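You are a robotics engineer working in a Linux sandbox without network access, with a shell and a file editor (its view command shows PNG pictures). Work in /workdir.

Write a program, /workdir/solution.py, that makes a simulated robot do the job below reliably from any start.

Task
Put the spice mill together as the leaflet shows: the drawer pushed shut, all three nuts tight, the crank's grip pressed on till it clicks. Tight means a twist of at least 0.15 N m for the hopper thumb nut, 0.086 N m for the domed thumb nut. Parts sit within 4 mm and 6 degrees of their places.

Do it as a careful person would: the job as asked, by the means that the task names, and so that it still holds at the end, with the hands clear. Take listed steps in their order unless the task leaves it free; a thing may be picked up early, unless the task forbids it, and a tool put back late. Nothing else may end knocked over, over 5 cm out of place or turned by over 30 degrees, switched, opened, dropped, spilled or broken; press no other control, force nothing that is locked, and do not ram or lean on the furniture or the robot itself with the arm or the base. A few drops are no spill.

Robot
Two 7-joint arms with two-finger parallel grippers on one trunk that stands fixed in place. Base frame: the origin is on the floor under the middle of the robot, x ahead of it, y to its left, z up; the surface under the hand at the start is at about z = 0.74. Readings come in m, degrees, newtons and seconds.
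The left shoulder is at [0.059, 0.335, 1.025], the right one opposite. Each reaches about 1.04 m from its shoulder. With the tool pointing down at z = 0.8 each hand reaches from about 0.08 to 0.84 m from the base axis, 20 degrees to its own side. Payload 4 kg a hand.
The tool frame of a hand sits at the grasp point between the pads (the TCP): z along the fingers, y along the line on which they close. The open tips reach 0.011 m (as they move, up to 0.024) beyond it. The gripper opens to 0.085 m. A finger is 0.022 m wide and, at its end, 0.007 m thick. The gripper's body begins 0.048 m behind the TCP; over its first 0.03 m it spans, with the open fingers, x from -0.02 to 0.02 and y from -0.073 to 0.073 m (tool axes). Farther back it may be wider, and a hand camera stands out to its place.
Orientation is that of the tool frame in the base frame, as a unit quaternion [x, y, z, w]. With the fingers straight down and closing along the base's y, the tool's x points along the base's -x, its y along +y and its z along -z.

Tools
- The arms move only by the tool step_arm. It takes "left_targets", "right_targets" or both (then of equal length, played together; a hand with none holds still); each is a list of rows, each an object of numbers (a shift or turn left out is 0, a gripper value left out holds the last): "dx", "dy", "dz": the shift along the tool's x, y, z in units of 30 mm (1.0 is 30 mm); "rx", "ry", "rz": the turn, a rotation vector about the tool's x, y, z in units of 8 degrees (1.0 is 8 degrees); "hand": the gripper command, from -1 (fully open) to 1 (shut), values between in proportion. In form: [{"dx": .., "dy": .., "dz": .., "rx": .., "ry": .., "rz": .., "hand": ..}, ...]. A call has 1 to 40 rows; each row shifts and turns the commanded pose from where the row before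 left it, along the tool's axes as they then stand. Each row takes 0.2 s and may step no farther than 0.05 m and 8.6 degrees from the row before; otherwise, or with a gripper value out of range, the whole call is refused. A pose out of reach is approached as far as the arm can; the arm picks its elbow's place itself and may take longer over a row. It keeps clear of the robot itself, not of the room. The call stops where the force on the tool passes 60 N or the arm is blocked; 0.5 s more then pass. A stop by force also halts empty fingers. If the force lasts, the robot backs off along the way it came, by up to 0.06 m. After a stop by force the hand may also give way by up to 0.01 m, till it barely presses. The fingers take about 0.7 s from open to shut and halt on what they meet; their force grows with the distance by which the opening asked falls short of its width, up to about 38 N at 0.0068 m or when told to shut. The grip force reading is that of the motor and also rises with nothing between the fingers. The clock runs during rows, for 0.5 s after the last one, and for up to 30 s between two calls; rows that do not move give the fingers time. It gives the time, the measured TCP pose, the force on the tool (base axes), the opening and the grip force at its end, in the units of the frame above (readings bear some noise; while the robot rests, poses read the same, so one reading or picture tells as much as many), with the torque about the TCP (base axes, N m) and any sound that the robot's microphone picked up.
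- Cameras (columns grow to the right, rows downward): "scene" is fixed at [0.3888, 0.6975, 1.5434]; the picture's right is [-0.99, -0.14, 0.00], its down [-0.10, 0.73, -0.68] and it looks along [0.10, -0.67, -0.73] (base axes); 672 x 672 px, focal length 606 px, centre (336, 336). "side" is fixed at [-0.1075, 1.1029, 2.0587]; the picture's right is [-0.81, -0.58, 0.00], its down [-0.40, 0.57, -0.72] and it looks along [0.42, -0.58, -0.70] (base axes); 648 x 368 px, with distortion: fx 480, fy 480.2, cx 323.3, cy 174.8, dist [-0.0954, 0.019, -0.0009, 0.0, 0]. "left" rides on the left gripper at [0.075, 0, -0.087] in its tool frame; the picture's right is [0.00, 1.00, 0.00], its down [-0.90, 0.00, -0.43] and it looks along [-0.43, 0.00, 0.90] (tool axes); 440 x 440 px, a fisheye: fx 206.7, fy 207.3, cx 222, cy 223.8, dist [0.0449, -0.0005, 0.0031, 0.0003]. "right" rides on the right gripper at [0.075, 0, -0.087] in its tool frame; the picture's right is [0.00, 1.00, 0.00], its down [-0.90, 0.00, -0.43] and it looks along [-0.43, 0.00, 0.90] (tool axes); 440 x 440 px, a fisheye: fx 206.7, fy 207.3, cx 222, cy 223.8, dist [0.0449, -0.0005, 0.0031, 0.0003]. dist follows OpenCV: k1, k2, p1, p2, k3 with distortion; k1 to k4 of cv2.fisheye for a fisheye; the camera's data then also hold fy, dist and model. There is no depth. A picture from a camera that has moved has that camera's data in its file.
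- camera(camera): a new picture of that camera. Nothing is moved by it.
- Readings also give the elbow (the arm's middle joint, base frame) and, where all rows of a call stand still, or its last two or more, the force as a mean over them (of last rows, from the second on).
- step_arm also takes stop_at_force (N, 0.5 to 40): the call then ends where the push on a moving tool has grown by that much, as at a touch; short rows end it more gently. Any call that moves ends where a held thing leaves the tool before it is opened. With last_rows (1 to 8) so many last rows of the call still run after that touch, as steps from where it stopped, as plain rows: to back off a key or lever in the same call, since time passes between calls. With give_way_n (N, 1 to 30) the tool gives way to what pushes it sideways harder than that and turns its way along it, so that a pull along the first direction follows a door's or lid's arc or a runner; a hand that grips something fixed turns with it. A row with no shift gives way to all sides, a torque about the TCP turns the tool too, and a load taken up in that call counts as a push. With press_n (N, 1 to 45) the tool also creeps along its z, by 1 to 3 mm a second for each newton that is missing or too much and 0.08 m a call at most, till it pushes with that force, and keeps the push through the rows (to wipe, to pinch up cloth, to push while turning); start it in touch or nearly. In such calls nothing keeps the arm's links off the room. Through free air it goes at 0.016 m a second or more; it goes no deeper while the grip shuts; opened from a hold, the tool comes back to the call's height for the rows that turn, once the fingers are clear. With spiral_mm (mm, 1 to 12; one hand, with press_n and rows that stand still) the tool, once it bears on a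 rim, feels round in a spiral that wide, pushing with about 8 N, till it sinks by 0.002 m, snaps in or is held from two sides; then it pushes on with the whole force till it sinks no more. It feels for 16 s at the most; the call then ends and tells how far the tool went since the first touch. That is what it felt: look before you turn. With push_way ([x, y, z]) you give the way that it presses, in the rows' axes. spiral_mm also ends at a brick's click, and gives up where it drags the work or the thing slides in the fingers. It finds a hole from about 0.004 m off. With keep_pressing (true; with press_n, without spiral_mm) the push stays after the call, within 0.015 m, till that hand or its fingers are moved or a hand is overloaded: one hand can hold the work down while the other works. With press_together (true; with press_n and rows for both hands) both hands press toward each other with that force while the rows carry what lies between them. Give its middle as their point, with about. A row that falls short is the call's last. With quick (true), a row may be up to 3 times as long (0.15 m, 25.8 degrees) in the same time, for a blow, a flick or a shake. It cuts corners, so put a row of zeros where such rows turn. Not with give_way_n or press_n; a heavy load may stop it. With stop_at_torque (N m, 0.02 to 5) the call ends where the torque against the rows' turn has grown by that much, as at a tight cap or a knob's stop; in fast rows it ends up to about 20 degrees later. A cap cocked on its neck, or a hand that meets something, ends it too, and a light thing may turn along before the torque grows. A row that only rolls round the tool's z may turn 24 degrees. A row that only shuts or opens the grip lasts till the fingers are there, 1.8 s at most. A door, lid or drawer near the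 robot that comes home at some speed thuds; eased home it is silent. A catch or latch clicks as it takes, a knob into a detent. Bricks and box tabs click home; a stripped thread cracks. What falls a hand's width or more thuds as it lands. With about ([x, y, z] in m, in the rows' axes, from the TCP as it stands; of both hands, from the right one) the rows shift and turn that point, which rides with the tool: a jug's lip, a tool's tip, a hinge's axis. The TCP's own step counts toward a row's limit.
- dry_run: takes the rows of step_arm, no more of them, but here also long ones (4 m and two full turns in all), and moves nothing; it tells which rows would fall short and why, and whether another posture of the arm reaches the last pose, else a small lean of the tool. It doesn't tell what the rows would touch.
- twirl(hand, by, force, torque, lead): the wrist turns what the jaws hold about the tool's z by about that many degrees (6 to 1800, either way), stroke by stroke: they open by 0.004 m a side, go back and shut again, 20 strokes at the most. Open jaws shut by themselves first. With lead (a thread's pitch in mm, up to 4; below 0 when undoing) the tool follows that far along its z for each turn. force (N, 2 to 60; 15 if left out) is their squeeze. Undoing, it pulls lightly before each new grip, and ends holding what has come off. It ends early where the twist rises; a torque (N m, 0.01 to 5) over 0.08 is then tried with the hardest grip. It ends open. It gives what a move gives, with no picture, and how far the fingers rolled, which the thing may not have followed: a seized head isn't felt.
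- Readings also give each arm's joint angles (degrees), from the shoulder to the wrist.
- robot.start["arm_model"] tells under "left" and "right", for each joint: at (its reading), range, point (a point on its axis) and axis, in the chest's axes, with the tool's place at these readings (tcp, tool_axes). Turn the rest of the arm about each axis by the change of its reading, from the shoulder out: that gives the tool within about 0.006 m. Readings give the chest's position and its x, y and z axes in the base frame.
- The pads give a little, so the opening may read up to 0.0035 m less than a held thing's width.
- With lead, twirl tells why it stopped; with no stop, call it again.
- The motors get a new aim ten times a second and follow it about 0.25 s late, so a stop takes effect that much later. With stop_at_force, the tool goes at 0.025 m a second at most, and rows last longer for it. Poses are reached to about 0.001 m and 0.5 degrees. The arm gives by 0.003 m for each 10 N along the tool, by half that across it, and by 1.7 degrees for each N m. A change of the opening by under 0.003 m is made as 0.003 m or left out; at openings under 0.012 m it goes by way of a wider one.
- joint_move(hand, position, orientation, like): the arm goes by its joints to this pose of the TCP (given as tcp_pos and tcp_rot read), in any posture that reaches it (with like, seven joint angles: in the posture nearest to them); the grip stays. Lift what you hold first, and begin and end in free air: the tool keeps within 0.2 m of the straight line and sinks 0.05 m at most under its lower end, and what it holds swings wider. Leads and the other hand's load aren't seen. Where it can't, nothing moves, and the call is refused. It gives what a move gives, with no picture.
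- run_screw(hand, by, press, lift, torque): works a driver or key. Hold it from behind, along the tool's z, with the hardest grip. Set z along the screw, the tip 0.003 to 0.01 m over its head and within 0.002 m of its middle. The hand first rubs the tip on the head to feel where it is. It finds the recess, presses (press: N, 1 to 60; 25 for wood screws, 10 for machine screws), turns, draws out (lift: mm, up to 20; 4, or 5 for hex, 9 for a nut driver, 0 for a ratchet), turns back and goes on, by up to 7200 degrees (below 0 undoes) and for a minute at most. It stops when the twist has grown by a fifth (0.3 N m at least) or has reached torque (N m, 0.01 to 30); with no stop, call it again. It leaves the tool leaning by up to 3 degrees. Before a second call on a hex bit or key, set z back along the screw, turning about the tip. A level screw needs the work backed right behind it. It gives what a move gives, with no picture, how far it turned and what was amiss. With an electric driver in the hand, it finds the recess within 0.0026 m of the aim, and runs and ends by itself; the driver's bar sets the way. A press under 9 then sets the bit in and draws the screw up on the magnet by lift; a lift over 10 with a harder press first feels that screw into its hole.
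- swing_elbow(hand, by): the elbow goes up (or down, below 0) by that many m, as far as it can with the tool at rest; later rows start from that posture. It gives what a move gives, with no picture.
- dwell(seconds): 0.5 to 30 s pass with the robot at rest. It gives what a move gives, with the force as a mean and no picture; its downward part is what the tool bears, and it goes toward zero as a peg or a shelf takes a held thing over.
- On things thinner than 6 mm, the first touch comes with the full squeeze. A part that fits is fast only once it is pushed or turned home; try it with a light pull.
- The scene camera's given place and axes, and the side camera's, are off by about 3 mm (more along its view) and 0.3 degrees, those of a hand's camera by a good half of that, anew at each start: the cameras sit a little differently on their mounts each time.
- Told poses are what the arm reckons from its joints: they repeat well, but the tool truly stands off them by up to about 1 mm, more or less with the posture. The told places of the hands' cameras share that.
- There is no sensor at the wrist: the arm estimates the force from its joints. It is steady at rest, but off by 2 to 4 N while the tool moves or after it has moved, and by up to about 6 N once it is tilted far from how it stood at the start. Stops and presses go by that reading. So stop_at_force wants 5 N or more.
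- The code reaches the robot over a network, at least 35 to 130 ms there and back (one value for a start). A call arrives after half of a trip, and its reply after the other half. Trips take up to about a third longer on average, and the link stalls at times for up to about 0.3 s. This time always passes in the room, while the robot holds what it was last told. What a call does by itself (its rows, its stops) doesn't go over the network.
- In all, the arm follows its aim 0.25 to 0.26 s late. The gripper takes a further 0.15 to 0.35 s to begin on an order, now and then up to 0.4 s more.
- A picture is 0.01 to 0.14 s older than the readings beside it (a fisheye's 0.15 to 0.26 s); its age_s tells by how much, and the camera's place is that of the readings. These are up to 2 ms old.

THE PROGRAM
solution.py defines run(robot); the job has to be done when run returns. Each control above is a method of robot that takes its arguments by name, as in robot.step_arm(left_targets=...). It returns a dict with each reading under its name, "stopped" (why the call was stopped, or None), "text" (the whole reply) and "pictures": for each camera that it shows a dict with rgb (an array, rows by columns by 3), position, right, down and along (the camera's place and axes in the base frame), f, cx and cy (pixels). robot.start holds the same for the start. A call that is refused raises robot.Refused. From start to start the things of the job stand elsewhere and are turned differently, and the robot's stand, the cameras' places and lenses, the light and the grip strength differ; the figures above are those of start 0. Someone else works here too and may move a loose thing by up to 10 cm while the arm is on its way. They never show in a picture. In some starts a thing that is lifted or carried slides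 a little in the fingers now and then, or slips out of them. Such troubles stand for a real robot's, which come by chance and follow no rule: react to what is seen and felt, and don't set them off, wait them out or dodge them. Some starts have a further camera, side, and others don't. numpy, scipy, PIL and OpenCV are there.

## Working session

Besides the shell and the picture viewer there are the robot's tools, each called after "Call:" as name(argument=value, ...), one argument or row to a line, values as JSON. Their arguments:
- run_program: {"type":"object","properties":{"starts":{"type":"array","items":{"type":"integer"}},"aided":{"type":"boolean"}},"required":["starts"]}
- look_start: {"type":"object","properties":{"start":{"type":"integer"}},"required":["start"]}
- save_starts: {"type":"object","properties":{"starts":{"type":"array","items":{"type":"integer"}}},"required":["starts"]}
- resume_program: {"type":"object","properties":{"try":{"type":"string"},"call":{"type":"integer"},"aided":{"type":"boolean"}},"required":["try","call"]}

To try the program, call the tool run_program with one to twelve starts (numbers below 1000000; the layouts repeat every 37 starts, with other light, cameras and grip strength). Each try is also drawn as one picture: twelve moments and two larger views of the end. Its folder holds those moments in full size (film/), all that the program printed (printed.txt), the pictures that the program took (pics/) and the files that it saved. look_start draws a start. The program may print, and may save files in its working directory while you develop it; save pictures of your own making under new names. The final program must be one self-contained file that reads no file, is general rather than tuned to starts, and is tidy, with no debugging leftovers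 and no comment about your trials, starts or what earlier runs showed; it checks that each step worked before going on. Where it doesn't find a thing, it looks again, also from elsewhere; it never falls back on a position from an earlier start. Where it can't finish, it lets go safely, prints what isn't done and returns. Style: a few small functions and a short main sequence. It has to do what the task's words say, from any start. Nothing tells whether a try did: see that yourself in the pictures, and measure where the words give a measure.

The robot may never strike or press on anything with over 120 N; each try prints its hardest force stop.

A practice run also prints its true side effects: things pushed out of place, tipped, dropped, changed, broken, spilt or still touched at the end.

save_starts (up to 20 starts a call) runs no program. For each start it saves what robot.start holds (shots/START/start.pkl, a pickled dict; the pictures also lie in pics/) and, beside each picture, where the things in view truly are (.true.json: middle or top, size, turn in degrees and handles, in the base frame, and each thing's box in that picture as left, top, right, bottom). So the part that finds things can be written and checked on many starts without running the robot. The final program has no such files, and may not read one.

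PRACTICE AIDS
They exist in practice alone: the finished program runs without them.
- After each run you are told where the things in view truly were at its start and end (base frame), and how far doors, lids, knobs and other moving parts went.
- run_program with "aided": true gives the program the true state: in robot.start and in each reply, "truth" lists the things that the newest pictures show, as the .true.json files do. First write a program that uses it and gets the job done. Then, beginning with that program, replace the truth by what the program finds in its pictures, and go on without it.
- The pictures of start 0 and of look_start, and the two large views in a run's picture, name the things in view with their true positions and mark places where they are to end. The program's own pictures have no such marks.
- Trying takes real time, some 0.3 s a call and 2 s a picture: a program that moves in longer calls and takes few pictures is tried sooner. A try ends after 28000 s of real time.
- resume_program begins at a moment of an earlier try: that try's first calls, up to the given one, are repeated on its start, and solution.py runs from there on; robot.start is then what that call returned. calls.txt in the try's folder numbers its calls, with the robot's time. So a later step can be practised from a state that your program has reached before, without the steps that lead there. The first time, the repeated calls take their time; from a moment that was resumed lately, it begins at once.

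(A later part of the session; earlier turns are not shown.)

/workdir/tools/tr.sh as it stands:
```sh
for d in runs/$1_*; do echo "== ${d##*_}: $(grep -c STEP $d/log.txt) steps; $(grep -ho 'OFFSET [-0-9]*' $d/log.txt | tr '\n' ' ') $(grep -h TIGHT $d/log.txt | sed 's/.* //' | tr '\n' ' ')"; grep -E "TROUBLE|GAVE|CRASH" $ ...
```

Call:
run_program(
  starts=[218,219,222,223,224,226,227,228,229,231,232,238],
)

```text
start 218: the program ran to its end; ended at 1761 s after 755 calls; force stops 0; side effects: none; picture: runs/051_start218/film.png
truly, at the start (base frame, m): mill case middle [0.545, 0.14, 0.794], turned -91.0 degrees; mill drawer middle [0.608, 0.442, 0.774], turned 20.0 degrees; grinding ring middle [0.623, 0.315, 0.76], turned 104.0 degrees; mill spindle middle [0.776, 0.286, 0.769], turned 138.0 degrees; hopper middle [0.481, -0.179, 0.776], turned -78.0 degrees; mill crank middle [0.489, -0.017, 0.77], turned -88.0 degrees; hopper thumb nut middle [0.699, 0.125, 0.76], turned 94.0 degrees; hopper thumb nut middle [0.593, -0.159, 0.751], turned 149.0 degrees; domed thumb nut middle [0.703, -0.085, 0.762], turned -16.0 degrees; crank grip middle [0.356, 0.031, 0.758], turned -59.0 degrees; grey work board middle [0.562, 0.153, 0.75], turned -88.0 degrees
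truly, at the end (base frame, m): mill case middle [0.478, 0.166, 0.794], turned -72.0 degrees; mill drawer middle [0.465, 0.161, 0.782], turned -72.0 degrees; grinding ring middle [0.478, 0.166, 0.826], turned 78.0 degrees; mill spindle middle [0.479, 0.167, 0.861], turned -29.0 degrees; hopper middle [0.478, 0.167, 0.845], turned -27.0 degrees; mill crank middle [0.497, 0.205, 0.89], turned 64.0 degrees; hopper thumb nut middle [0.409, 0.201, 0.831], turned 65.0 degrees; hopper thumb nut middle [0.548, 0.131, 0.831], turned -41.0 degrees; domed thumb nut middle [0.479, 0.167, 0.902], turned -48.0 degrees; crank grip middle [0.515, 0.244, 0.904], turned -160.0 degrees; impeller middle [0.529, -0.645, 0.758], turned -90.0 degrees; impeller thumb nut middle [0.629, -0.59, 0.754], turned -90.0 degrees

start 219: the program ran to its end; ended at 1850 s after 777 calls; force stops 0; side effects: none; picture: runs/051_start219/film.png
truly, at the start (base frame, m): mill case middle [0.581, 0.12, 0.794], turned -5.0 degrees; mill drawer middle [0.49, 0.371, 0.774], turned -162.0 degrees; grinding ring middle [0.461, 0.151, 0.76], turned 116.0 degrees; mill spindle middle [0.66, 0.29, 0.795], turned 47.0 degrees; hopper middle [0.704, -0.07, 0.779], turned 117.0 degrees; mill crank middle [0.486, -0.042, 0.77], turned -90.0 degrees; hopper thumb nut middle [0.445, -0.113, 0.76], turned -86.0 degrees; hopper thumb nut middle [0.793, 0.076, 0.748], turned 45.0 degrees; domed thumb nut middle [0.668, -0.203, 0.75], turned 170.0 degrees; crank grip middle [0.494, -0.204, 0.753], turned 155.0 degrees; grey work board middle [0.566, 0.124, 0.75], turned -90.0 degrees
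truly, at the end (base frame, m): mill case middle [0.583, 0.09, 0.794], turned 0.0 degrees; mill drawer middle [0.583, 0.076, 0.782], turned 0.0 degrees; grinding ring middle [0.582, 0.09, 0.826], turned 116.0 degrees; mill spindle middle [0.584, 0.089, 0.861], turned 30.0 degrees; hopper middle [0.583, 0.089, 0.845], turned 45.0 degrees; mill crank middle [0.607, 0.053, 0.889], turned -57.0 degrees; hopper thumb nut middle [0.638, 0.145, 0.831], turned -78.0 degrees; hopper thumb nut middle [0.527, 0.035, 0.831], turned -19.0 degrees; domed thumb nut middle [0.584, 0.088, 0.903], turned 91.0 degrees; crank grip middle [0.63, 0.017, 0.903], turned -49.0 degrees; impeller middle [0.579, -0.645, 0.758], turned -90.0 degrees

start 222: the program ran to its end; ended at 2565 s after 1231 calls; force stops 0; side effects: none; picture: runs/051_start222/film.png
truly, at the start (base frame, m): mill case middle [0.664, 0.124, 0.794], turned 76.0 degrees; mill drawer middle [0.685, 0.33, 0.774], turned -3.0 degrees; grinding ring middle [0.624, 0.007, 0.76], turned 91.0 degrees; mill spindle middle [0.6, 0.378, 0.795], turned 96.0 degrees; hopper middle [0.63, -0.166, 0.779], turned -96.0 degrees; mill crank middle [0.457, -0.038, 0.77], turned -96.0 degrees; hopper thumb nut middle [0.367, 0.11, 0.751], turned -96.0 degrees; hopper thumb nut middle [0.406, 0.167, 0.76], turned -137.0 degrees; domed thumb nut middle [0.492, 0.161, 0.762], turned -119.0 degrees; crank grip middle [0.529, -0.124, 0.765], turned 111.0 degrees; grey work board middle [0.553, 0.12, 0.75], turned -96.0 degrees
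truly, at the end (base frame, m): mill case middle [0.551, 0.114, 0.794], turned 146.0 degrees; mill drawer middle [0.56, 0.125, 0.782], turned 146.0 degrees; grinding ring middle [0.551, 0.114, 0.826], turned 86.0 degrees; mill spindle middle [0.551, 0.114, 0.861], turned 106.0 degrees; hopper middle [0.552, 0.114, 0.845], turned -169.0 degrees; mill crank middle [0.541, 0.155, 0.89], turned 104.0 degrees; hopper thumb nut middle [0.628, 0.128, 0.831], turned 20.0 degrees; hopper thumb nut middle [0.475, 0.099, 0.831], turned -164.0 degrees; domed thumb nut middle [0.551, 0.114, 0.902], turned -179.0 degrees; crank grip middle [0.531, 0.197, 0.904], turned -56.0 degrees; impeller middle [0.529, -0.695, 0.758], turned -90.0 degrees

start 223: the program ran to its end; ended at 1510 s after 586 calls; force stops 0; side effects: none; picture: runs/051_start223/film.png
truly, at the start (base frame, m): mill case middle [0.56, 0.15, 0.794], turned -90.0 degrees; mill drawer middle [0.481, 0.351, 0.774], turned 67.0 degrees; grinding ring middle [0.699, 0.374, 0.756], turned -16.0 degrees; mill spindle middle [0.431, 0.211, 0.795], turned -176.0 degrees; hopper middle [0.59, -0.054, 0.779], turned -99.0 degrees; mill crank middle [0.447, -0.018, 0.77], turned -90.0 degrees; hopper thumb nut middle [0.744, 0.114, 0.748], turned 89.0 degrees; hopper thumb nut middle [0.486, 0.003, 0.76], turned -37.0 degrees; domed thumb nut middle [0.49, -0.094, 0.762], turned -168.0 degrees; crank grip middle [0.442, -0.228, 0.753], turned -140.0 degrees; grey work board middle [0.525, 0.149, 0.75], turned -90.0 degrees
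truly, at the end (base frame, m): mill case middle [0.529, 0.135, 0.794], turned 150.0 degrees; mill drawer middle [0.535, 0.148, 0.782], turned 150.0 degrees; grinding ring middle [0.529, 0.134, 0.826], turned -90.0 degrees; mill spindle middle [0.528, 0.135, 0.861], turned -160.0 degrees; hopper middle [0.529, 0.135, 0.845], turned -165.0 degrees; mill crank middle [0.516, 0.175, 0.89], turned 106.0 degrees; hopper thumb nut middle [0.604, 0.156, 0.831], turned 58.0 degrees; hopper thumb nut middle [0.453, 0.115, 0.831], turned -26.0 degrees; domed thumb nut middle [0.528, 0.135, 0.902], turned 167.0 degrees; crank grip middle [0.504, 0.217, 0.904], turned -1.0 degrees; impeller middle [0.529, -0.645, 0.758], turned -90.0 degrees; grey work board middle [0.525, 0.149, 0.75], turned -90.0 degrees; impeller thumb nut middle [0.629, -0.59, 0.754], turned -90.0 degrees

start 224: the program ran to its end; ended at 1566 s after 599 calls; force stops 0; side effects: none; picture: runs/051_start224/film.png
truly, at the start (base frame, m): mill case middle [0.578, 0.143, 0.794], turned -90.0 degrees; mill drawer middle [0.402, 0.261, 0.774], turned -39.0 degrees; grinding ring middle [0.605, 0.023, 0.76], turned -108.0 degrees; mill spindle middle [0.753, 0.208, 0.775], turned -163.0 degrees; hopper middle [0.611, -0.089, 0.779], turned -8.0 degrees; mill crank middle [0.464, -0.024, 0.77], turned -90.0 degrees; hopper thumb nut middle [0.576, 0.264, 0.76], turned 4.0 degrees; hopper thumb nut middle [0.405, -0.148, 0.76], turned -83.0 degrees; domed thumb nut middle [0.473, -0.255, 0.75], turned -168.0 degrees; crank grip middle [0.56, -0.259, 0.753], turned 102.0 degrees; grey work board middle [0.543, 0.143, 0.75], turned -90.0 degrees
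truly, at the end (base frame, m): mill case middle [0.53, 0.14, 0.794], turned -120.0 degrees; mill drawer middle [0.518, 0.147, 0.782], turned -120.0 degrees; grinding ring middle [0.53, 0.139, 0.826], turned -90.0 degrees; mill spindle middle [0.529, 0.14, 0.861], turned 17.0 degrees; hopper middle [0.53, 0.14, 0.845], turned -75.0 degrees; mill crank middle [0.515, 0.18, 0.89], turned 110.0 degrees; hopper thumb nut middle [0.55, 0.065, 0.831], turned -108.0 degrees; hopper thumb nut middle [0.51, 0.215, 0.831], turned -72.0 degrees; domed thumb nut middle [0.53, 0.141, 0.903], turned 147.0 degrees; crank grip middle [0.501, 0.221, 0.904], turned -22.0 degrees; impeller middle [0.529, -0.695, 0.758], turned -90.0 degrees

start 226: the program ran to its end; ended at 1677 s after 646 calls; force stops 0; side effects: none; picture: runs/051_start226/film.png
truly, at the start (base frame, m): mill case middle [0.559, 0.001, 0.794], turned -91.0 degrees; mill drawer middle [0.525, 0.182, 0.774], turned -14.0 degrees; grinding ring middle [0.529, -0.114, 0.76], turned -1.0 degrees; mill spindle middle [0.65, 0.214, 0.795], turned -106.0 degrees; hopper middle [0.552, -0.32, 0.776], turned -32.0 degrees; mill crank middle [0.441, -0.164, 0.77], turned -91.0 degrees; hopper thumb nut middle [0.427, -0.286, 0.76], turned -27.0 degrees; hopper thumb nut middle [0.741, 0.029, 0.748], turned -111.0 degrees; domed thumb nut middle [0.373, -0.157, 0.762], turned 140.0 degrees; crank grip middle [0.676, -0.011, 0.764], turned 15.0 degrees; grey work board middle [0.524, 0.001, 0.75], turned -91.0 degrees
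truly, at the end (base frame, m): mill case middle [0.56, 0.001, 0.794], turned -92.0 degrees; mill drawer middle [0.546, 0.001, 0.782], turned -92.0 degrees; grinding ring middle [0.56, 0.001, 0.826], turned -31.0 degrees; mill spindle middle [0.561, 0.0, 0.861], turned -146.0 degrees; hopper middle [0.561, 0.001, 0.845], turned 133.0 degrees; mill crank middle [0.584, -0.035, 0.89], turned -57.0 degrees; hopper thumb nut middle [0.613, -0.056, 0.831], turned -36.0 degrees; hopper thumb nut middle [0.507, 0.058, 0.831], turned -146.0 degrees; domed thumb nut middle [0.561, -0.001, 0.903], turned 115.0 degrees; crank grip middle [0.608, -0.072, 0.903], turned 21.0 degrees

start 227: the program ran to its end; ended at 1556 s after 621 calls; force stops 0; side effects: none; picture: runs/051_start227/film.png
truly, at the start (base frame, m): mill case middle [0.681, 0.06, 0.794], turned 171.0 degrees; mill drawer middle [0.416, 0.027, 0.774], turned 171.0 degrees; grinding ring middle [0.477, 0.213, 0.76], turned -86.0 degrees; mill spindle middle [0.64, 0.376, 0.749], turned -172.0 degrees; hopper middle [0.485, -0.345, 0.774], turned 99.0 degrees; mill crank middle [0.489, -0.159, 0.77], turned -90.0 degrees; hopper thumb nut middle [0.644, -0.249, 0.76], turned 115.0 degrees; hopper thumb nut middle [0.681, -0.201, 0.76], turned 166.0 degrees; domed thumb nut middle [0.617, -0.188, 0.762], turned 164.0 degrees; crank grip middle [0.528, -0.099, 0.765], turned -169.0 degrees; grey work board middle [0.569, 0.007, 0.75], turned -90.0 degrees
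truly, at the end (base frame, m): mill case middle [0.615, 0.015, 0.794], turned -123.0 degrees; mill drawer middle [0.603, 0.022, 0.782], turned -123.0 degrees; grinding ring middle [0.615, 0.015, 0.826], turned -93.0 degrees; mill spindle middle [0.615, 0.014, 0.861], turned -69.0 degrees; hopper middle [0.615, 0.014, 0.845], turned -78.0 degrees; mill crank middle [0.627, -0.027, 0.89], turned -74.0 degrees; hopper thumb nut middle [0.632, -0.061, 0.831], turned 121.0 degrees; hopper thumb nut middle [0.599, 0.091, 0.831], turned 160.0 degrees; domed thumb nut middle [0.615, 0.013, 0.902], turned 121.0 degrees; crank grip middle [0.639, -0.068, 0.904], turned -174.0 degrees

start 228: the program ran to its end; ended at 1550 s after 587 calls; force stops 0; side effects: none; picture: runs/051_start228/film.png
truly, at the start (base frame, m): mill case middle [0.575, 0.022, 0.794], turned -54.0 degrees; mill drawer middle [0.334, 0.202, 0.774], turned 161.0 degrees; grinding ring middle [0.574, 0.295, 0.76], turned -36.0 degrees; mill spindle middle [0.687, 0.17, 0.783], turned 113.0 degrees; hopper middle [0.616, -0.253, 0.779], turned -108.0 degrees; mill crank middle [0.411, -0.146, 0.77], turned -88.0 degrees; hopper thumb nut middle [0.376, 0.054, 0.76], turned -140.0 degrees; hopper thumb nut middle [0.338, -0.062, 0.76], turned 15.0 degrees; domed thumb nut middle [0.33, -0.142, 0.762], turned 40.0 degrees; crank grip middle [0.516, -0.328, 0.753], turned -77.0 degrees; grey work board middle [0.485, 0.024, 0.75], turned -88.0 degrees; leaflet middle [0.836, -0.011, 0.873], turned -86.0 degrees
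truly, at the end (base frame, m): mill case middle [0.596, 0.043, 0.794], turned -70.0 degrees; mill drawer middle [0.582, 0.039, 0.782], turned -70.0 degrees; grinding ring middle [0.596, 0.042, 0.826], turned -59.0 degrees; mill spindle middle [0.596, 0.043, 0.861], turned 67.0 degrees; hopper middle [0.596, 0.042, 0.845], turned 155.0 degrees; mill crank middle [0.612, 0.082, 0.89], turned 68.0 degrees; hopper thumb nut middle [0.666, 0.01, 0.831], turned -138.0 degrees; hopper thumb nut middle [0.525, 0.076, 0.831], turned 40.0 degrees; domed thumb nut middle [0.596, 0.043, 0.902], turned 11.0 degrees; crank grip middle [0.628, 0.122, 0.904], turned -37.0 degrees

start 229: the program ran to its end; ended at 2087 s after 1022 calls; force stops 0; side effects: none; picture: runs/051_start229/film.png
truly, at the start (base frame, m): mill case middle [0.58, -0.017, 0.794], turned -95.0 degrees; mill drawer middle [0.472, 0.16, 0.774], turned 11.0 degrees; grinding ring middle [0.626, 0.269, 0.76], turned -149.0 degrees; mill spindle middle [0.774, 0.052, 0.749], turned -106.0 degrees; hopper middle [0.626, -0.301, 0.779], turned 64.0 degrees; mill crank middle [0.451, -0.174, 0.77], turned -95.0 degrees; hopper thumb nut middle [0.424, -0.345, 0.748], turned 90.0 degrees; hopper thumb nut middle [0.703, -0.056, 0.76], turned 123.0 degrees; domed thumb nut middle [0.469, -0.025, 0.762], turned 11.0 degrees; crank grip middle [0.369, -0.268, 0.765], turned -104.0 degrees; grey work board middle [0.545, -0.014, 0.75], turned -95.0 degrees
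truly, at the end (base frame, m): mill case middle [0.58, -0.018, 0.794], turned -93.0 degrees; mill drawer middle [0.566, -0.017, 0.782], turned -94.0 degrees; grinding ring middle [0.58, -0.018, 0.826], turned 177.0 degrees; mill spindle middle [0.581, -0.019, 0.861], turned -146.0 degrees; hopper middle [0.58, -0.019, 0.845], turned 131.0 degrees; mill crank middle [0.607, -0.052, 0.89], turned -52.0 degrees; hopper thumb nut middle [0.631, -0.076, 0.831], turned 90.0 degrees; hopper thumb nut middle [0.528, 0.041, 0.831], turned 145.0 degrees; domed thumb nut middle [0.581, -0.019, 0.902], turned 43.0 degrees; crank grip middle [0.633, -0.086, 0.904], turned 84.0 degrees

start 231: the program ran to its end; ended at 2328 s after 1033 calls; force stops 0; side effects: none; picture: runs/051_start231/film.png
truly, at the start (base frame, m): mill case middle [0.545, -0.024, 0.794], turned -90.0 degrees; mill drawer middle [0.454, 0.202, 0.774], turned 146.0 degrees; grinding ring middle [0.659, 0.011, 0.76], turned 115.0 degrees; mill spindle middle [0.747, 0.218, 0.749], turned 94.0 degrees; hopper middle [0.587, -0.315, 0.779], turned -54.0 degrees; mill crank middle [0.43, -0.191, 0.77], turned -90.0 degrees; hopper thumb nut middle [0.463, -0.375, 0.748], turned -174.0 degrees; hopper thumb nut middle [0.357, -0.339, 0.748], turned 33.0 degrees; domed thumb nut middle [0.426, -0.03, 0.762], turned 84.0 degrees; crank grip middle [0.489, -0.133, 0.765], turned 73.0 degrees; grey work board middle [0.51, -0.024, 0.75], turned -90.0 degrees
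truly, at the end (base frame, m): mill case middle [0.545, -0.023, 0.794], turned -90.0 degrees; mill drawer middle [0.531, -0.024, 0.782], turned -90.0 degrees; grinding ring middle [0.545, -0.023, 0.826], turned 67.0 degrees; mill spindle middle [0.546, -0.024, 0.861], turned -53.0 degrees; hopper middle [0.545, -0.024, 0.845], turned -45.0 degrees; mill crank middle [0.571, -0.057, 0.89], turned -53.0 degrees; hopper thumb nut middle [0.6, -0.079, 0.831], turned 177.0 degrees; hopper thumb nut middle [0.491, 0.032, 0.831], turned -18.0 degrees; domed thumb nut middle [0.546, -0.024, 0.902], turned 30.0 degrees; crank grip middle [0.597, -0.092, 0.904], turned -113.0 degrees

start 232: the program ran to its end; ended at 789 s after 521 calls; force stops 0; side effects: none; picture: runs/051_start232/film.png
truly, at the start (base frame, m): mill case middle [0.662, 0.378, 0.794], turned 22.0 degrees; mill drawer middle [0.487, 0.163, 0.774], turned 164.0 degrees; grinding ring middle [0.643, -0.099, 0.76], turned 36.0 degrees; mill spindle middle [0.496, 0.308, 0.795], turned -55.0 degrees; hopper middle [0.696, 0.083, 0.779], turned 134.0 degrees; mill crank middle [0.555, -0.09, 0.77], turned -85.0 degrees; hopper thumb nut middle [0.659, 0.255, 0.76], turned 86.0 degrees; hopper thumb nut middle [0.516, -0.105, 0.76], turned -148.0 degrees; domed thumb nut middle [0.506, 0.006, 0.762], turned -105.0 degrees; crank grip middle [0.486, -0.313, 0.753], turned -148.0 degrees; grey work board middle [0.62, 0.083, 0.75], turned -85.0 degrees
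truly, at the end (base frame, m): mill case middle [0.604, 0.294, 0.804], turned -11.0 degrees; mill drawer middle [0.634, -0.003, 0.774], turned -120.0 degrees; grinding ring middle [0.643, -0.099, 0.76], turned 36.0 degrees; mill spindle middle [0.496, 0.308, 0.795], turned -55.0 degrees; hopper middle [0.696, 0.083, 0.779], turned 134.0 degrees; mill crank middle [0.555, -0.09, 0.77], turned -85.0 degrees; hopper thumb nut middle [0.657, 0.256, 0.761], turned 85.0 degrees; hopper thumb nut middle [0.516, -0.105, 0.76], turned -148.0 degrees; domed thumb nut middle [0.506, 0.006, 0.762], turned -105.0 degrees; crank grip middle [0.486, -0.313, 0.753], turned -148.0 degrees

start 238: the program ran to its end; ended at 1830 s after 728 calls; force stops 0; side effects: none; picture: runs/051_start238/film.png
truly, at the start (base frame, m): mill case middle [0.735, 0.135, 0.794], turned -84.0 degrees; mill drawer middle [0.606, 0.328, 0.774], turned 118.0 degrees; grinding ring middle [0.785, -0.069, 0.748], turned -21.0 degrees; mill spindle middle [0.5, 0.177, 0.795], turned 69.0 degrees; hopper middle [0.687, -0.24, 0.779], turned 70.0 degrees; mill crank middle [0.51, -0.104, 0.77], turned -97.0 degrees; hopper thumb nut middle [0.412, 0.098, 0.751], turned -114.0 degrees; hopper thumb nut middle [0.455, -0.034, 0.76], turned -69.0 degrees; domed thumb nut middle [0.456, -0.246, 0.75], turned 91.0 degrees; crank grip middle [0.514, -0.271, 0.752], turned -151.0 degrees; grey work board middle [0.61, 0.052, 0.75], turned -97.0 degrees
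truly, at the end (base frame, m): mill case middle [0.595, 0.047, 0.794], turned 156.0 degrees; mill drawer middle [0.601, 0.06, 0.782], turned 155.0 degrees; grinding ring middle [0.595, 0.047, 0.826], turned 22.0 degrees; mill spindle middle [0.596, 0.046, 0.861], turned 25.0 degrees; hopper middle [0.595, 0.046, 0.845], turned 20.0 degrees; mill crank middle [0.613, 0.008, 0.89], turned -65.0 degrees; hopper thumb nut middle [0.668, 0.075, 0.831], turned 26.0 degrees; hopper thumb nut middle [0.522, 0.02, 0.831], turned -100.0 degrees; domed thumb nut middle [0.596, 0.046, 0.902], turned -6.0 degrees; crank grip middle [0.632, -0.031, 0.904], turned -63.0 degrees
```

```bash
cd /workdir; bash tools/tr.sh 051 | cut -c1-220; cut -c1-200 runs/051_start232/log.txt | sed -n 1,140p
```

```text
== start218: 13 steps;  2134 2135 2199 
1 224 the spindle is not where it was [mount, fetch, set_aside, put_down, sight]
== start219: 13 steps;  2135 2129 2192 
1 226 the drawer is not where it was [insert_drawer, fetch, pick, come_down, sight]
== start222: 13 steps;  2145 2115 2174 
1 210 the left hand did not get to its goal: stopped in row 4 (left hand): the force on the tool changed by as much as was asked; the commanded pose now
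2 382 the ring slipped out of the fingers [mount, lower, go, follow, check_load]
1 611 the spindle slipped out of the fingers [mount, lower, go, follow, check_load]
1 1118 the grip slipped out of the fingers [fit_grip, mount, lower, go, follow, check_load]
== start223: 13 steps;  2136 2124 2193 
== start224: 13 steps;  2152 2126 2182 
== start226: 13 steps;  2123 2134 2187 
== start227: 13 steps;  2135 2115 2208 
== start228: 13 steps;  2141 2105 2189 
== start229: 13 steps;  2146 2128 2177 
1 220 the spindle slipped out of the fingers [mount, fetch, set_aside, put_down, go, follow, check_load]
1 613 the grip slipped out of the fingers [fit_grip, mount, lower, go, follow, check_load]
1 839 the grip did not go down on its seat [fit_grip, mount, lower]
== start231: 13 steps;  2132 2138 2193 
1 245 the domed nut slipped out of the fingers [place_case, set_aside, put_down, go, follow, check_load]
1 328 the drawer slipped out of the fingers [insert_drawer, start_drawer, go, follow, check_load]
1 593 the hopper slipped out of the fingers [mount, lower, go, follow, check_load]
== start232: 2 steps;  
1 123 the case slipped out of the fingers [place_case, put_down, go, follow, check_load]
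9 163 the case was not found [survey]
1 [515 769s] GAVE UP stand the case in reach
== start238: 13 steps;  2146 2115 2205 
1 253 the right hand did not get to its goal: None [mount, fetch, pick, come_down, take_turn, park, go]
[0 0s] STEP find the parts
[20 27s] sheet board [616.9  80.9 740. ] yaw 4.8 tilt 0.0 0.46
[62 83s] sheet leaflet [835.3 -46.9 740. ] yaw 0.0 tilt 36.0 to 0 0.70
[62 83s] search case [663.1 377.6 752. ] yaw 21.8 tilt 0.0 0.75  
[62 83s] search drawer [485.4 153.4 752. ] yaw 164.2 tilt 0.0 0.65  
[62 83s] search hopper [696.   82.2 752. ] yaw 134.1 tilt 0.0 0.71  
[62 83s] search grip [ 469.4 -321.7  749.3] yaw 30.9 tilt 79.1 to 31 0.74  
[62 83s] search domed nut [505.    6.3 752. ] yaw -0.3 tilt 0.0 0.75  
[62 83s] search crank [549.9 -48.1 760. ] yaw -85.3 tilt 0.0 0.79  
[62 83s] search ring [641.9 -98.4 752. ] yaw -0.0 tilt 0.0 0.82  
[62 83s] search spindle [496.3 307.5 752. ] yaw -1.8 tilt 0.0 0.66  
[62 83s] search first nut [659.3 254.4 752. ] yaw 0.0 tilt 0.0 0.78  
[62 83s] search second nut [ 514.4 -104.3  752. ] yaw -0.0 tilt 0.0 0.75  
[62 83s] checkpoint 01
[62 83s] STEP stand the case in reach
[71 127s] confirm case 0.73 moved [-0.4  1.  -0. ] 0.2  
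[71 127s] openness 1.03
[76 138s] confirm case 0.72 moved [-0.9 -1.2 -0. ] 0.5  
[76 138s] openness 0.16
[76 138s] plan_site [524.  135.4 752. ] yaw -70.1 tilt 0.0 ['drawer'] 6s
[76 138s] plan_move drawer right from [485.4 153.4 752. ] yaw 164.2 tilt 0.0 to [640.8  -8.  752. ] yaw -120.0 tilt 0.0 leans 0 0 w 5 2s
[76 138s] pick drawer right [485.4 153.4 752. ] yaw 164.2 tilt 0.0
[86 164s] confirm drawer 0.71 moved [-1.2  1.5 -0. ] 0.2  
[88 166s] confirm drawer 0.70 moved [ 0.1 -0.1 -0. ] 0.0  
[92 171s] in hand drawer [ 0.  -0.1  0. ] [ 0. -0.  0.] support 0.66 276 w 4.9 
[94 173s] in hand drawer [0.  0.  0.3] [0.  0.1 0. ] support 0.68 277 w 4.9 
[99 183s] in hand drawer [-0.1 -0.   0.1] [ 0.  -0.1  0. ] support 0.65 277 w 4.9 
[104 189s] confirm drawer 0.69 moved [-0.2 -0.5 -0. ] 0.2  
[104 189s] plan_site [524.  135.4 752. ] yaw -70.1 tilt 0.0 [] 4s
[104 189s] pick case left [661.8 377.5 752. ] yaw 22.0 tilt 0.0
[113 208s] confirm case 0.84 moved [ 1.   1.2 -0. ] 0.2  
[115 210s] confirm case 0.83 moved [ 0. -0. -0.] 0.0  
[119 215s] in hand case [-0.4  0.1 -0. ] [ 0.  0. -0.] support 0.77 476 w 52.1 
[121 217s] in hand case [ 0.3  0.  -0.2] [-0.   0.2 -0. ] support 0.77 484 w 52.1 
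[123 227s] TROUBLE the case slipped out of the fingers ['place_case', 'put_down', 'go', 'follow', 'check_load']
Trouble: the case slipped out of the fingers
[163 272s] sheet board [619.3  83.7 740. ] yaw 4.9 tilt 0.0 0.49
[163 272s] confirm drawer 0.75 moved [-0.1  1.  -0. ] 0.1  
[163 272s] confirm hopper 0.65 moved [-0.2  0.   0. ] 0.1  
[163 272s] confirm grip 0.74 moved [ 0.3  0.4 -0.1] 1.1  
[163 272s] confirm domed nut 0.88 moved [-0.2  0.1  0. ] 0.0  
[163 272s] confirm crank 0.78 moved [-0.5  0.2  0. ] 0.3  
[163 272s] confirm ring 0.79 moved [-0.2  0.2  0. ] 0.0  
[163 272s] confirm spindle 0.51 moved [0. 0. 0.] 0.0  FAILED
[163 272s] confirm first nut 0.04 moved [0. 0. 0.] 0.0  FAILED
[163 272s] confirm second nut 0.75 moved [-0.   0.2  0. ] 0.0  
[163 272s] search case None 0.41  
[163 272s] TROUBLE the case was not found ['survey']
Trouble: the case was not found
[207 331s] sheet board [620.   82.9 740. ] yaw 4.6 tilt 0.0 0.47
[207 331s] confirm drawer 0.63 moved [ 0.1 -0.2 -0. ] 0.1  
[207 331s] confirm hopper 0.68 moved [-0.6  1.1  0. ] 0.1  
[207 331s] confirm grip 0.75 moved [0.2 0.1 0.3] 0.7  
[207 331s] confirm domed nut 0.70 moved [ 1.9 -1.7  0. ] 0.0  
[207 331s] confirm crank 0.71 moved [ 0.5 -0.3  0. ] 0.4  
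[207 331s] confirm ring 0.77 moved [ 0.1 -0.4  0. ] 0.0  
[207 331s] confirm second nut 0.72 moved [ 0.2 -0.2  0. ] 0.0  
[207 331s] search case None 0.39  
[207 331s] TROUBLE the case was not found ['survey']
Trouble: the case was not found
[251 394s] sheet board [620.2  82.7 740. ] yaw 4.6 tilt 0.0 0.50
[251 394s] confirm drawer 0.71 moved [ 0.2  0.1 -0. ] 0.0  
[251 394s] confirm hopper 0.67 moved [-0.3  0.4  0. ] 0.1  
[251 394s] confirm grip 0.77 moved [ 0.  -0.3  0. ] 0.6  
[251 394s] confirm domed nut 0.74 moved [-1.7  1.5  0. ] 0.0  
[251 394s] confirm crank 0.79 moved [0.  0.1 0. ] 0.1  
[251 394s] confirm ring 0.81 moved [0.1 0.2 0. ] 0.0  
[251 394s] confirm second nut 0.75 moved [-0.1 -0.1  0. ] 0.0  
[251 394s] search case None 0.40  
[251 394s] TROUBLE the case was not found ['survey']
Trouble: the case was not found
[295 457s] sheet board [619.2  83.5 740. ] yaw 4.9 tilt 0.0 0.51
[295 457s] confirm drawer 0.74 moved [-0.4  0.2 -0. ] 0.0  
[295 457s] confirm hopper 0.64 moved [-0.4  0.3  0. ] 0.1  
[295 457s] confirm grip 0.74 moved [-0.1  0.2  0. ] 0.2  
[295 457s] confirm domed nut 0.84 moved [-0.4  0.3  0. ] 0.0  
[295 457s] confirm crank 0.78 moved [-0.6  0.2  0. ] 0.3  
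[295 457s] confirm ring 0.79 moved [-0.4  0.2  0. ] 0.0  
[295 457s] confirm second nut 0.74 moved [-0.3  0.2  0. ] 0.0  
[295 457s] search case None 0.43  
[295 457s] TROUBLE the case was not found ['survey']
Trouble: the case was not found
[339 518s] sheet board [620.1  83.5 740. ] yaw 4.7 tilt 0.0 0.50
[339 518s] confirm drawer 0.67 moved [ 0.  -0.1 -0. ] 0.1  
[339 518s] confirm hopper 0.68 moved [ 0.4 -0.6  0. ] 0.2  
[339 518s] confirm grip 0.78 moved [ 0.1 -0.  -0.1] 0.3  
[339 518s] confirm domed nut 0.68 moved [ 2.2 -1.8  0. ] 0.0  
[339 518s] confirm crank 0.76 moved [ 0.5 -0.1  0. ] 0.4  
[339 518s] confirm ring 0.84 moved [ 0.3 -0.2  0. ] 0.0  
[339 518s] confirm second nut 0.74 moved [ 0.3 -0.1  0. ] 0.0  
[339 518s] search case None 0.38  
[339 518s] TROUBLE the case was not found ['survey']
Trouble: the case was not found
[383 582s] sheet board [619.8  83.1 740. ] yaw 4.5 tilt 0.0 0.49
[383 582s] confirm drawer 0.69 moved [0.1 0.1 0. ] 0.0  
[383 582s] confirm hopper 0.67 moved [-0.1  0.4  0. ] 0.1  
[383 582s] confirm grip 0.76 moved [-0.1  0.2  0. ] 0.4  
[383 582s] confirm domed nut 0.75 moved [-1.9  1.6  0. ] 0.0  
[383 582s] confirm crank 0.78 moved [-0.  -0.1  0. ] 0.0  
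[383 582s] confirm ring 0.82 moved [-0.1  0.1  0. ] 0.0  
[383 582s] confirm second nut 0.76 moved [-0.1  0.1  0. ] 0.0  
[383 582s] search case None 0.41  
[383 582s] TROUBLE the case was not found ['survey']
Trouble: the case was not found
[427 645s] sheet board [619.3  83.5 740. ] yaw 4.9 tilt 0.0 0.49
[427 645s] confirm drawer 0.76 moved [-0.  0. -0.] 0.1  
[427 645s] confirm hopper 0.66 moved [0.  0.1 0. ] 0.1  
[427 645s] confirm grip 0.73 moved [-0.3 -0.4 -0.5] 0.4  
[427 645s] confirm domed nut 0.85 moved [-0.   0.1  0. ] 0.0  
[427 645s] confirm crank 0.77 moved [-0.3  0.2  0. ] 0.4  
[427 645s] confirm ring 0.81 moved [-0.1  0.   0. ] 0.0  
[427 645s] confirm second nut 0.75 moved [-0.1  0.   0. ] 0.0  
[427 645s] search case None 0.40  
[427 645s] TROUBLE the case was not found ['survey']
Trouble: the case was not found
[471 707s] sheet board [619.9  83.1 740. ] yaw 4.5 tilt 0.0 0.48
[471 707s] confirm drawer 0.67 moved [-0.1 -0.1 -0. ] 0.0  
[471 707s] confirm hopper 0.66 moved [ 0.1 -0.4  0. ] 0.2  
[471 707s] confirm grip 0.79 moved [0.3 0.3 0.2] 0.4  
[471 707s] confirm domed nut 0.65 moved [ 0.3 -0.4  0. ] 0.0  
[471 707s] confirm crank 0.77 moved [ 0.2 -0.2  0. ] 0.3  
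[471 707s] confirm ring 0.84 moved [ 0.  -0.2  0. ] 0.0  
[471 707s] confirm second nut 0.77 moved [ 0.1 -0.2  0. ] 0.0  
[471 707s] search case None 0.38  
[471 707s] TROUBLE the case was not found ['survey']
Trouble: the case was not found
[515 769s] sheet board [620.1  82.7 740. ] yaw 4.5 tilt 0.0 0.51
[515 769s] confirm drawer 0.70 moved [ 0.2  0.  -0. ] 0.0  
[515 769s] confirm hopper 0.69 moved [ 0.2 -0.2  0. ] 0.1  
[515 769s] confirm grip 0.76 moved [-0.  -0.2  0. ] 0.3  
[515 769s] confirm domed nut 0.76 moved [-0.3  0.3  0. ] 0.0  
[515 769s] confirm crank 0.78 moved [ 0. -0.  0.] 0.0  
[515 769s] confirm ring 0.83 moved [ 0.1 -0.   0. ] 0.0  
[515 769s] confirm second nut 0.76 moved [-0.  -0.1  0. ] 0.0  
[515 769s] search case None 0.39  
[515 769s] TROUBLE the case was not found ['survey']
Trouble: the case was not found
[515 769s] GAVE UP stand the case in reach
[521 789s] LEFT ['stand the case in reach', 'slide the drawer in', 'push the drawer shut', 'set the grinding ring in', 'set the spindle in', 'set the hopper on', 'tighten the first hopper nut', 'tight
[521 789s] END
```

View /workdir/runs/051_start232/film.png

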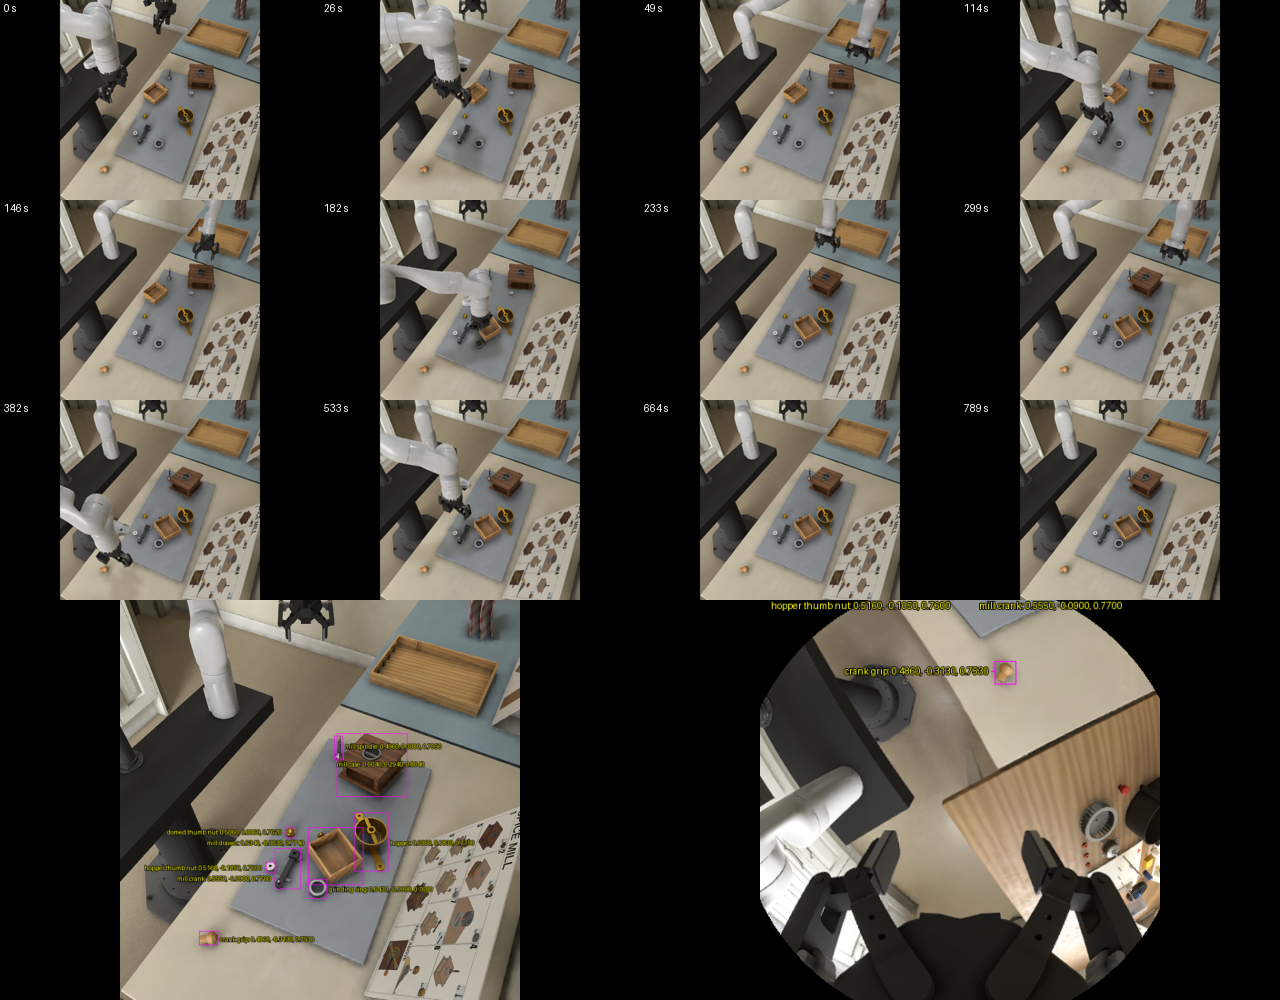

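```bash
cd /workdir; cat b; cat tools/replay.py; ls exp; /tmp/L 051_start222 195 212 | cut -c1-200 | tail -12; /tmp/C 051_start222 205 211 | cut -c1-260; /tmp/C 051_start238 246 256 | cut -c1-300
```

```text
#!/bin/bash
cd /workdir; python3 tools/build.py exp/$1.py $2
# a bench and views as they were in a logged run
import sys; sys.path.insert(0,'/workdir/tools')
from plans import *
def replay(run,a,b):
    ck=sorted(glob.glob(rundir(run)+'/ck_*.pkl')); cks=[pickle.load(open(c,'rb')) for c in ck]
    d=([c for c in cks if c['n']<=a] or cks[:1])[-1]; B=empty_bench(); B.site=d['site']
    for k,v in d['things'].items(): vars(B.things[k]).update(v)
    V=[]
    for n in vlist(run):
        if a<=n<=b:
            v=vload(run,n); v.n=n; v.tint-=d['arms'][v.d['hand']]['cast']; V.append(v)
    for k,p in V[-1].d['poses'].items(): B.things[k].pose=p
    return B,V
click.py
drops.py
full.py
ins.py
off2.py
off3.py
off4.py
off5.py
off6.py
off7.py
old
play.py
tip.py
torq.py
torq2.py
upto.py
[199 386s] confirm drawer 0.70 moved [-1.1 -0.6 -0. ] 0.4  
[201 387s] confirm drawer 0.66 moved [-0.2  0.  -0. ] 0.0  
[205 392s] in hand drawer [-0.3  0.   0. ] [ 0. -0.  0.] support 0.56 344 w 4.9 
[207 394s] in hand drawer [ 0.1 -0.  -0.4] [-0.   0.3 -0. ] support 0.23 344 w 4.9 
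[210 404s] TROUBLE the left hand did not get to its goal: stopped in row 4 (left hand): the force on the tool changed by as much as was asked; the commanded pose now lies on the row's line, 
206 393.5 step_arm left: 4} p=[497.5 252.3 814.4] w=4.9 F=[0.5, -0.1, 0.0]   
208 dry 'every row is in reach'
209 400.1 step_arm left: 22} p=[641.7 284.1 888.6] w=4.9 F=[0.8, 1.4, -1.8]   
210 404.3 step_arm left: 4, 'stop_at_force': 10} p=[642.  285.3 814.2] w=4.9 F=[1.3, 0.0, 0.5]  stopped in row 4 (left hand): the force on the tool changed by as much as 
211 405.7 step_arm left: 4} p=[641.6 285.1 844.6] w=4.9 F=[2.2, 0.2, -2.9]   
246 462.0 joint_move hand': 'right'} p=[595.1  47.6 856. ] w=41.5 F=[1.4, 0.4, 1.7]   
247 463.9 step_arm right: 6, 'stop_at_force': 5} p=[594.8  47.3 852.7] w=41.1 F=[1.5, 0.7, 1.2]  stopped in row 6 (right hand): the force on the tool changed by as much a
248 481.1 step_arm right: 3, 'press_n': 8, 'spiral_mm': 3} p=[593.7  47.9 846.7] w=40.5 F=[6.4, -2.3, 7.6]   [('the right tool went since the first touch', [-0.0008, 0.00
249 482.8 step_arm right: 1} p=[593.8  47.8 846.7] w=52.0 F=[3.0, 0.3, 0.8]   
250 484.6 step_arm right: 6} p=[589.4  50.6 890. ] w=52.0 F=[1.5, -0.2, 2.8]   
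252 dry 'every row is in reach'
253 492.4 step_arm right: 26} p=[ 320.3 -413.6 1036.8] w=52.0 F=[0.6, 0.6, 1.1]   
254 493.4 step_arm right: 1} p=[ 320.6 -413.3 1036.7] w=61.9 F=[0.3, 1.1, 1.2]   
255 494.8 step_arm right: 4} p=[ 320.8 -413.3 1077.2] w=61.9 F=[1.6, 0.3, 0.3]   
256 dry 'every row is in reach'
```

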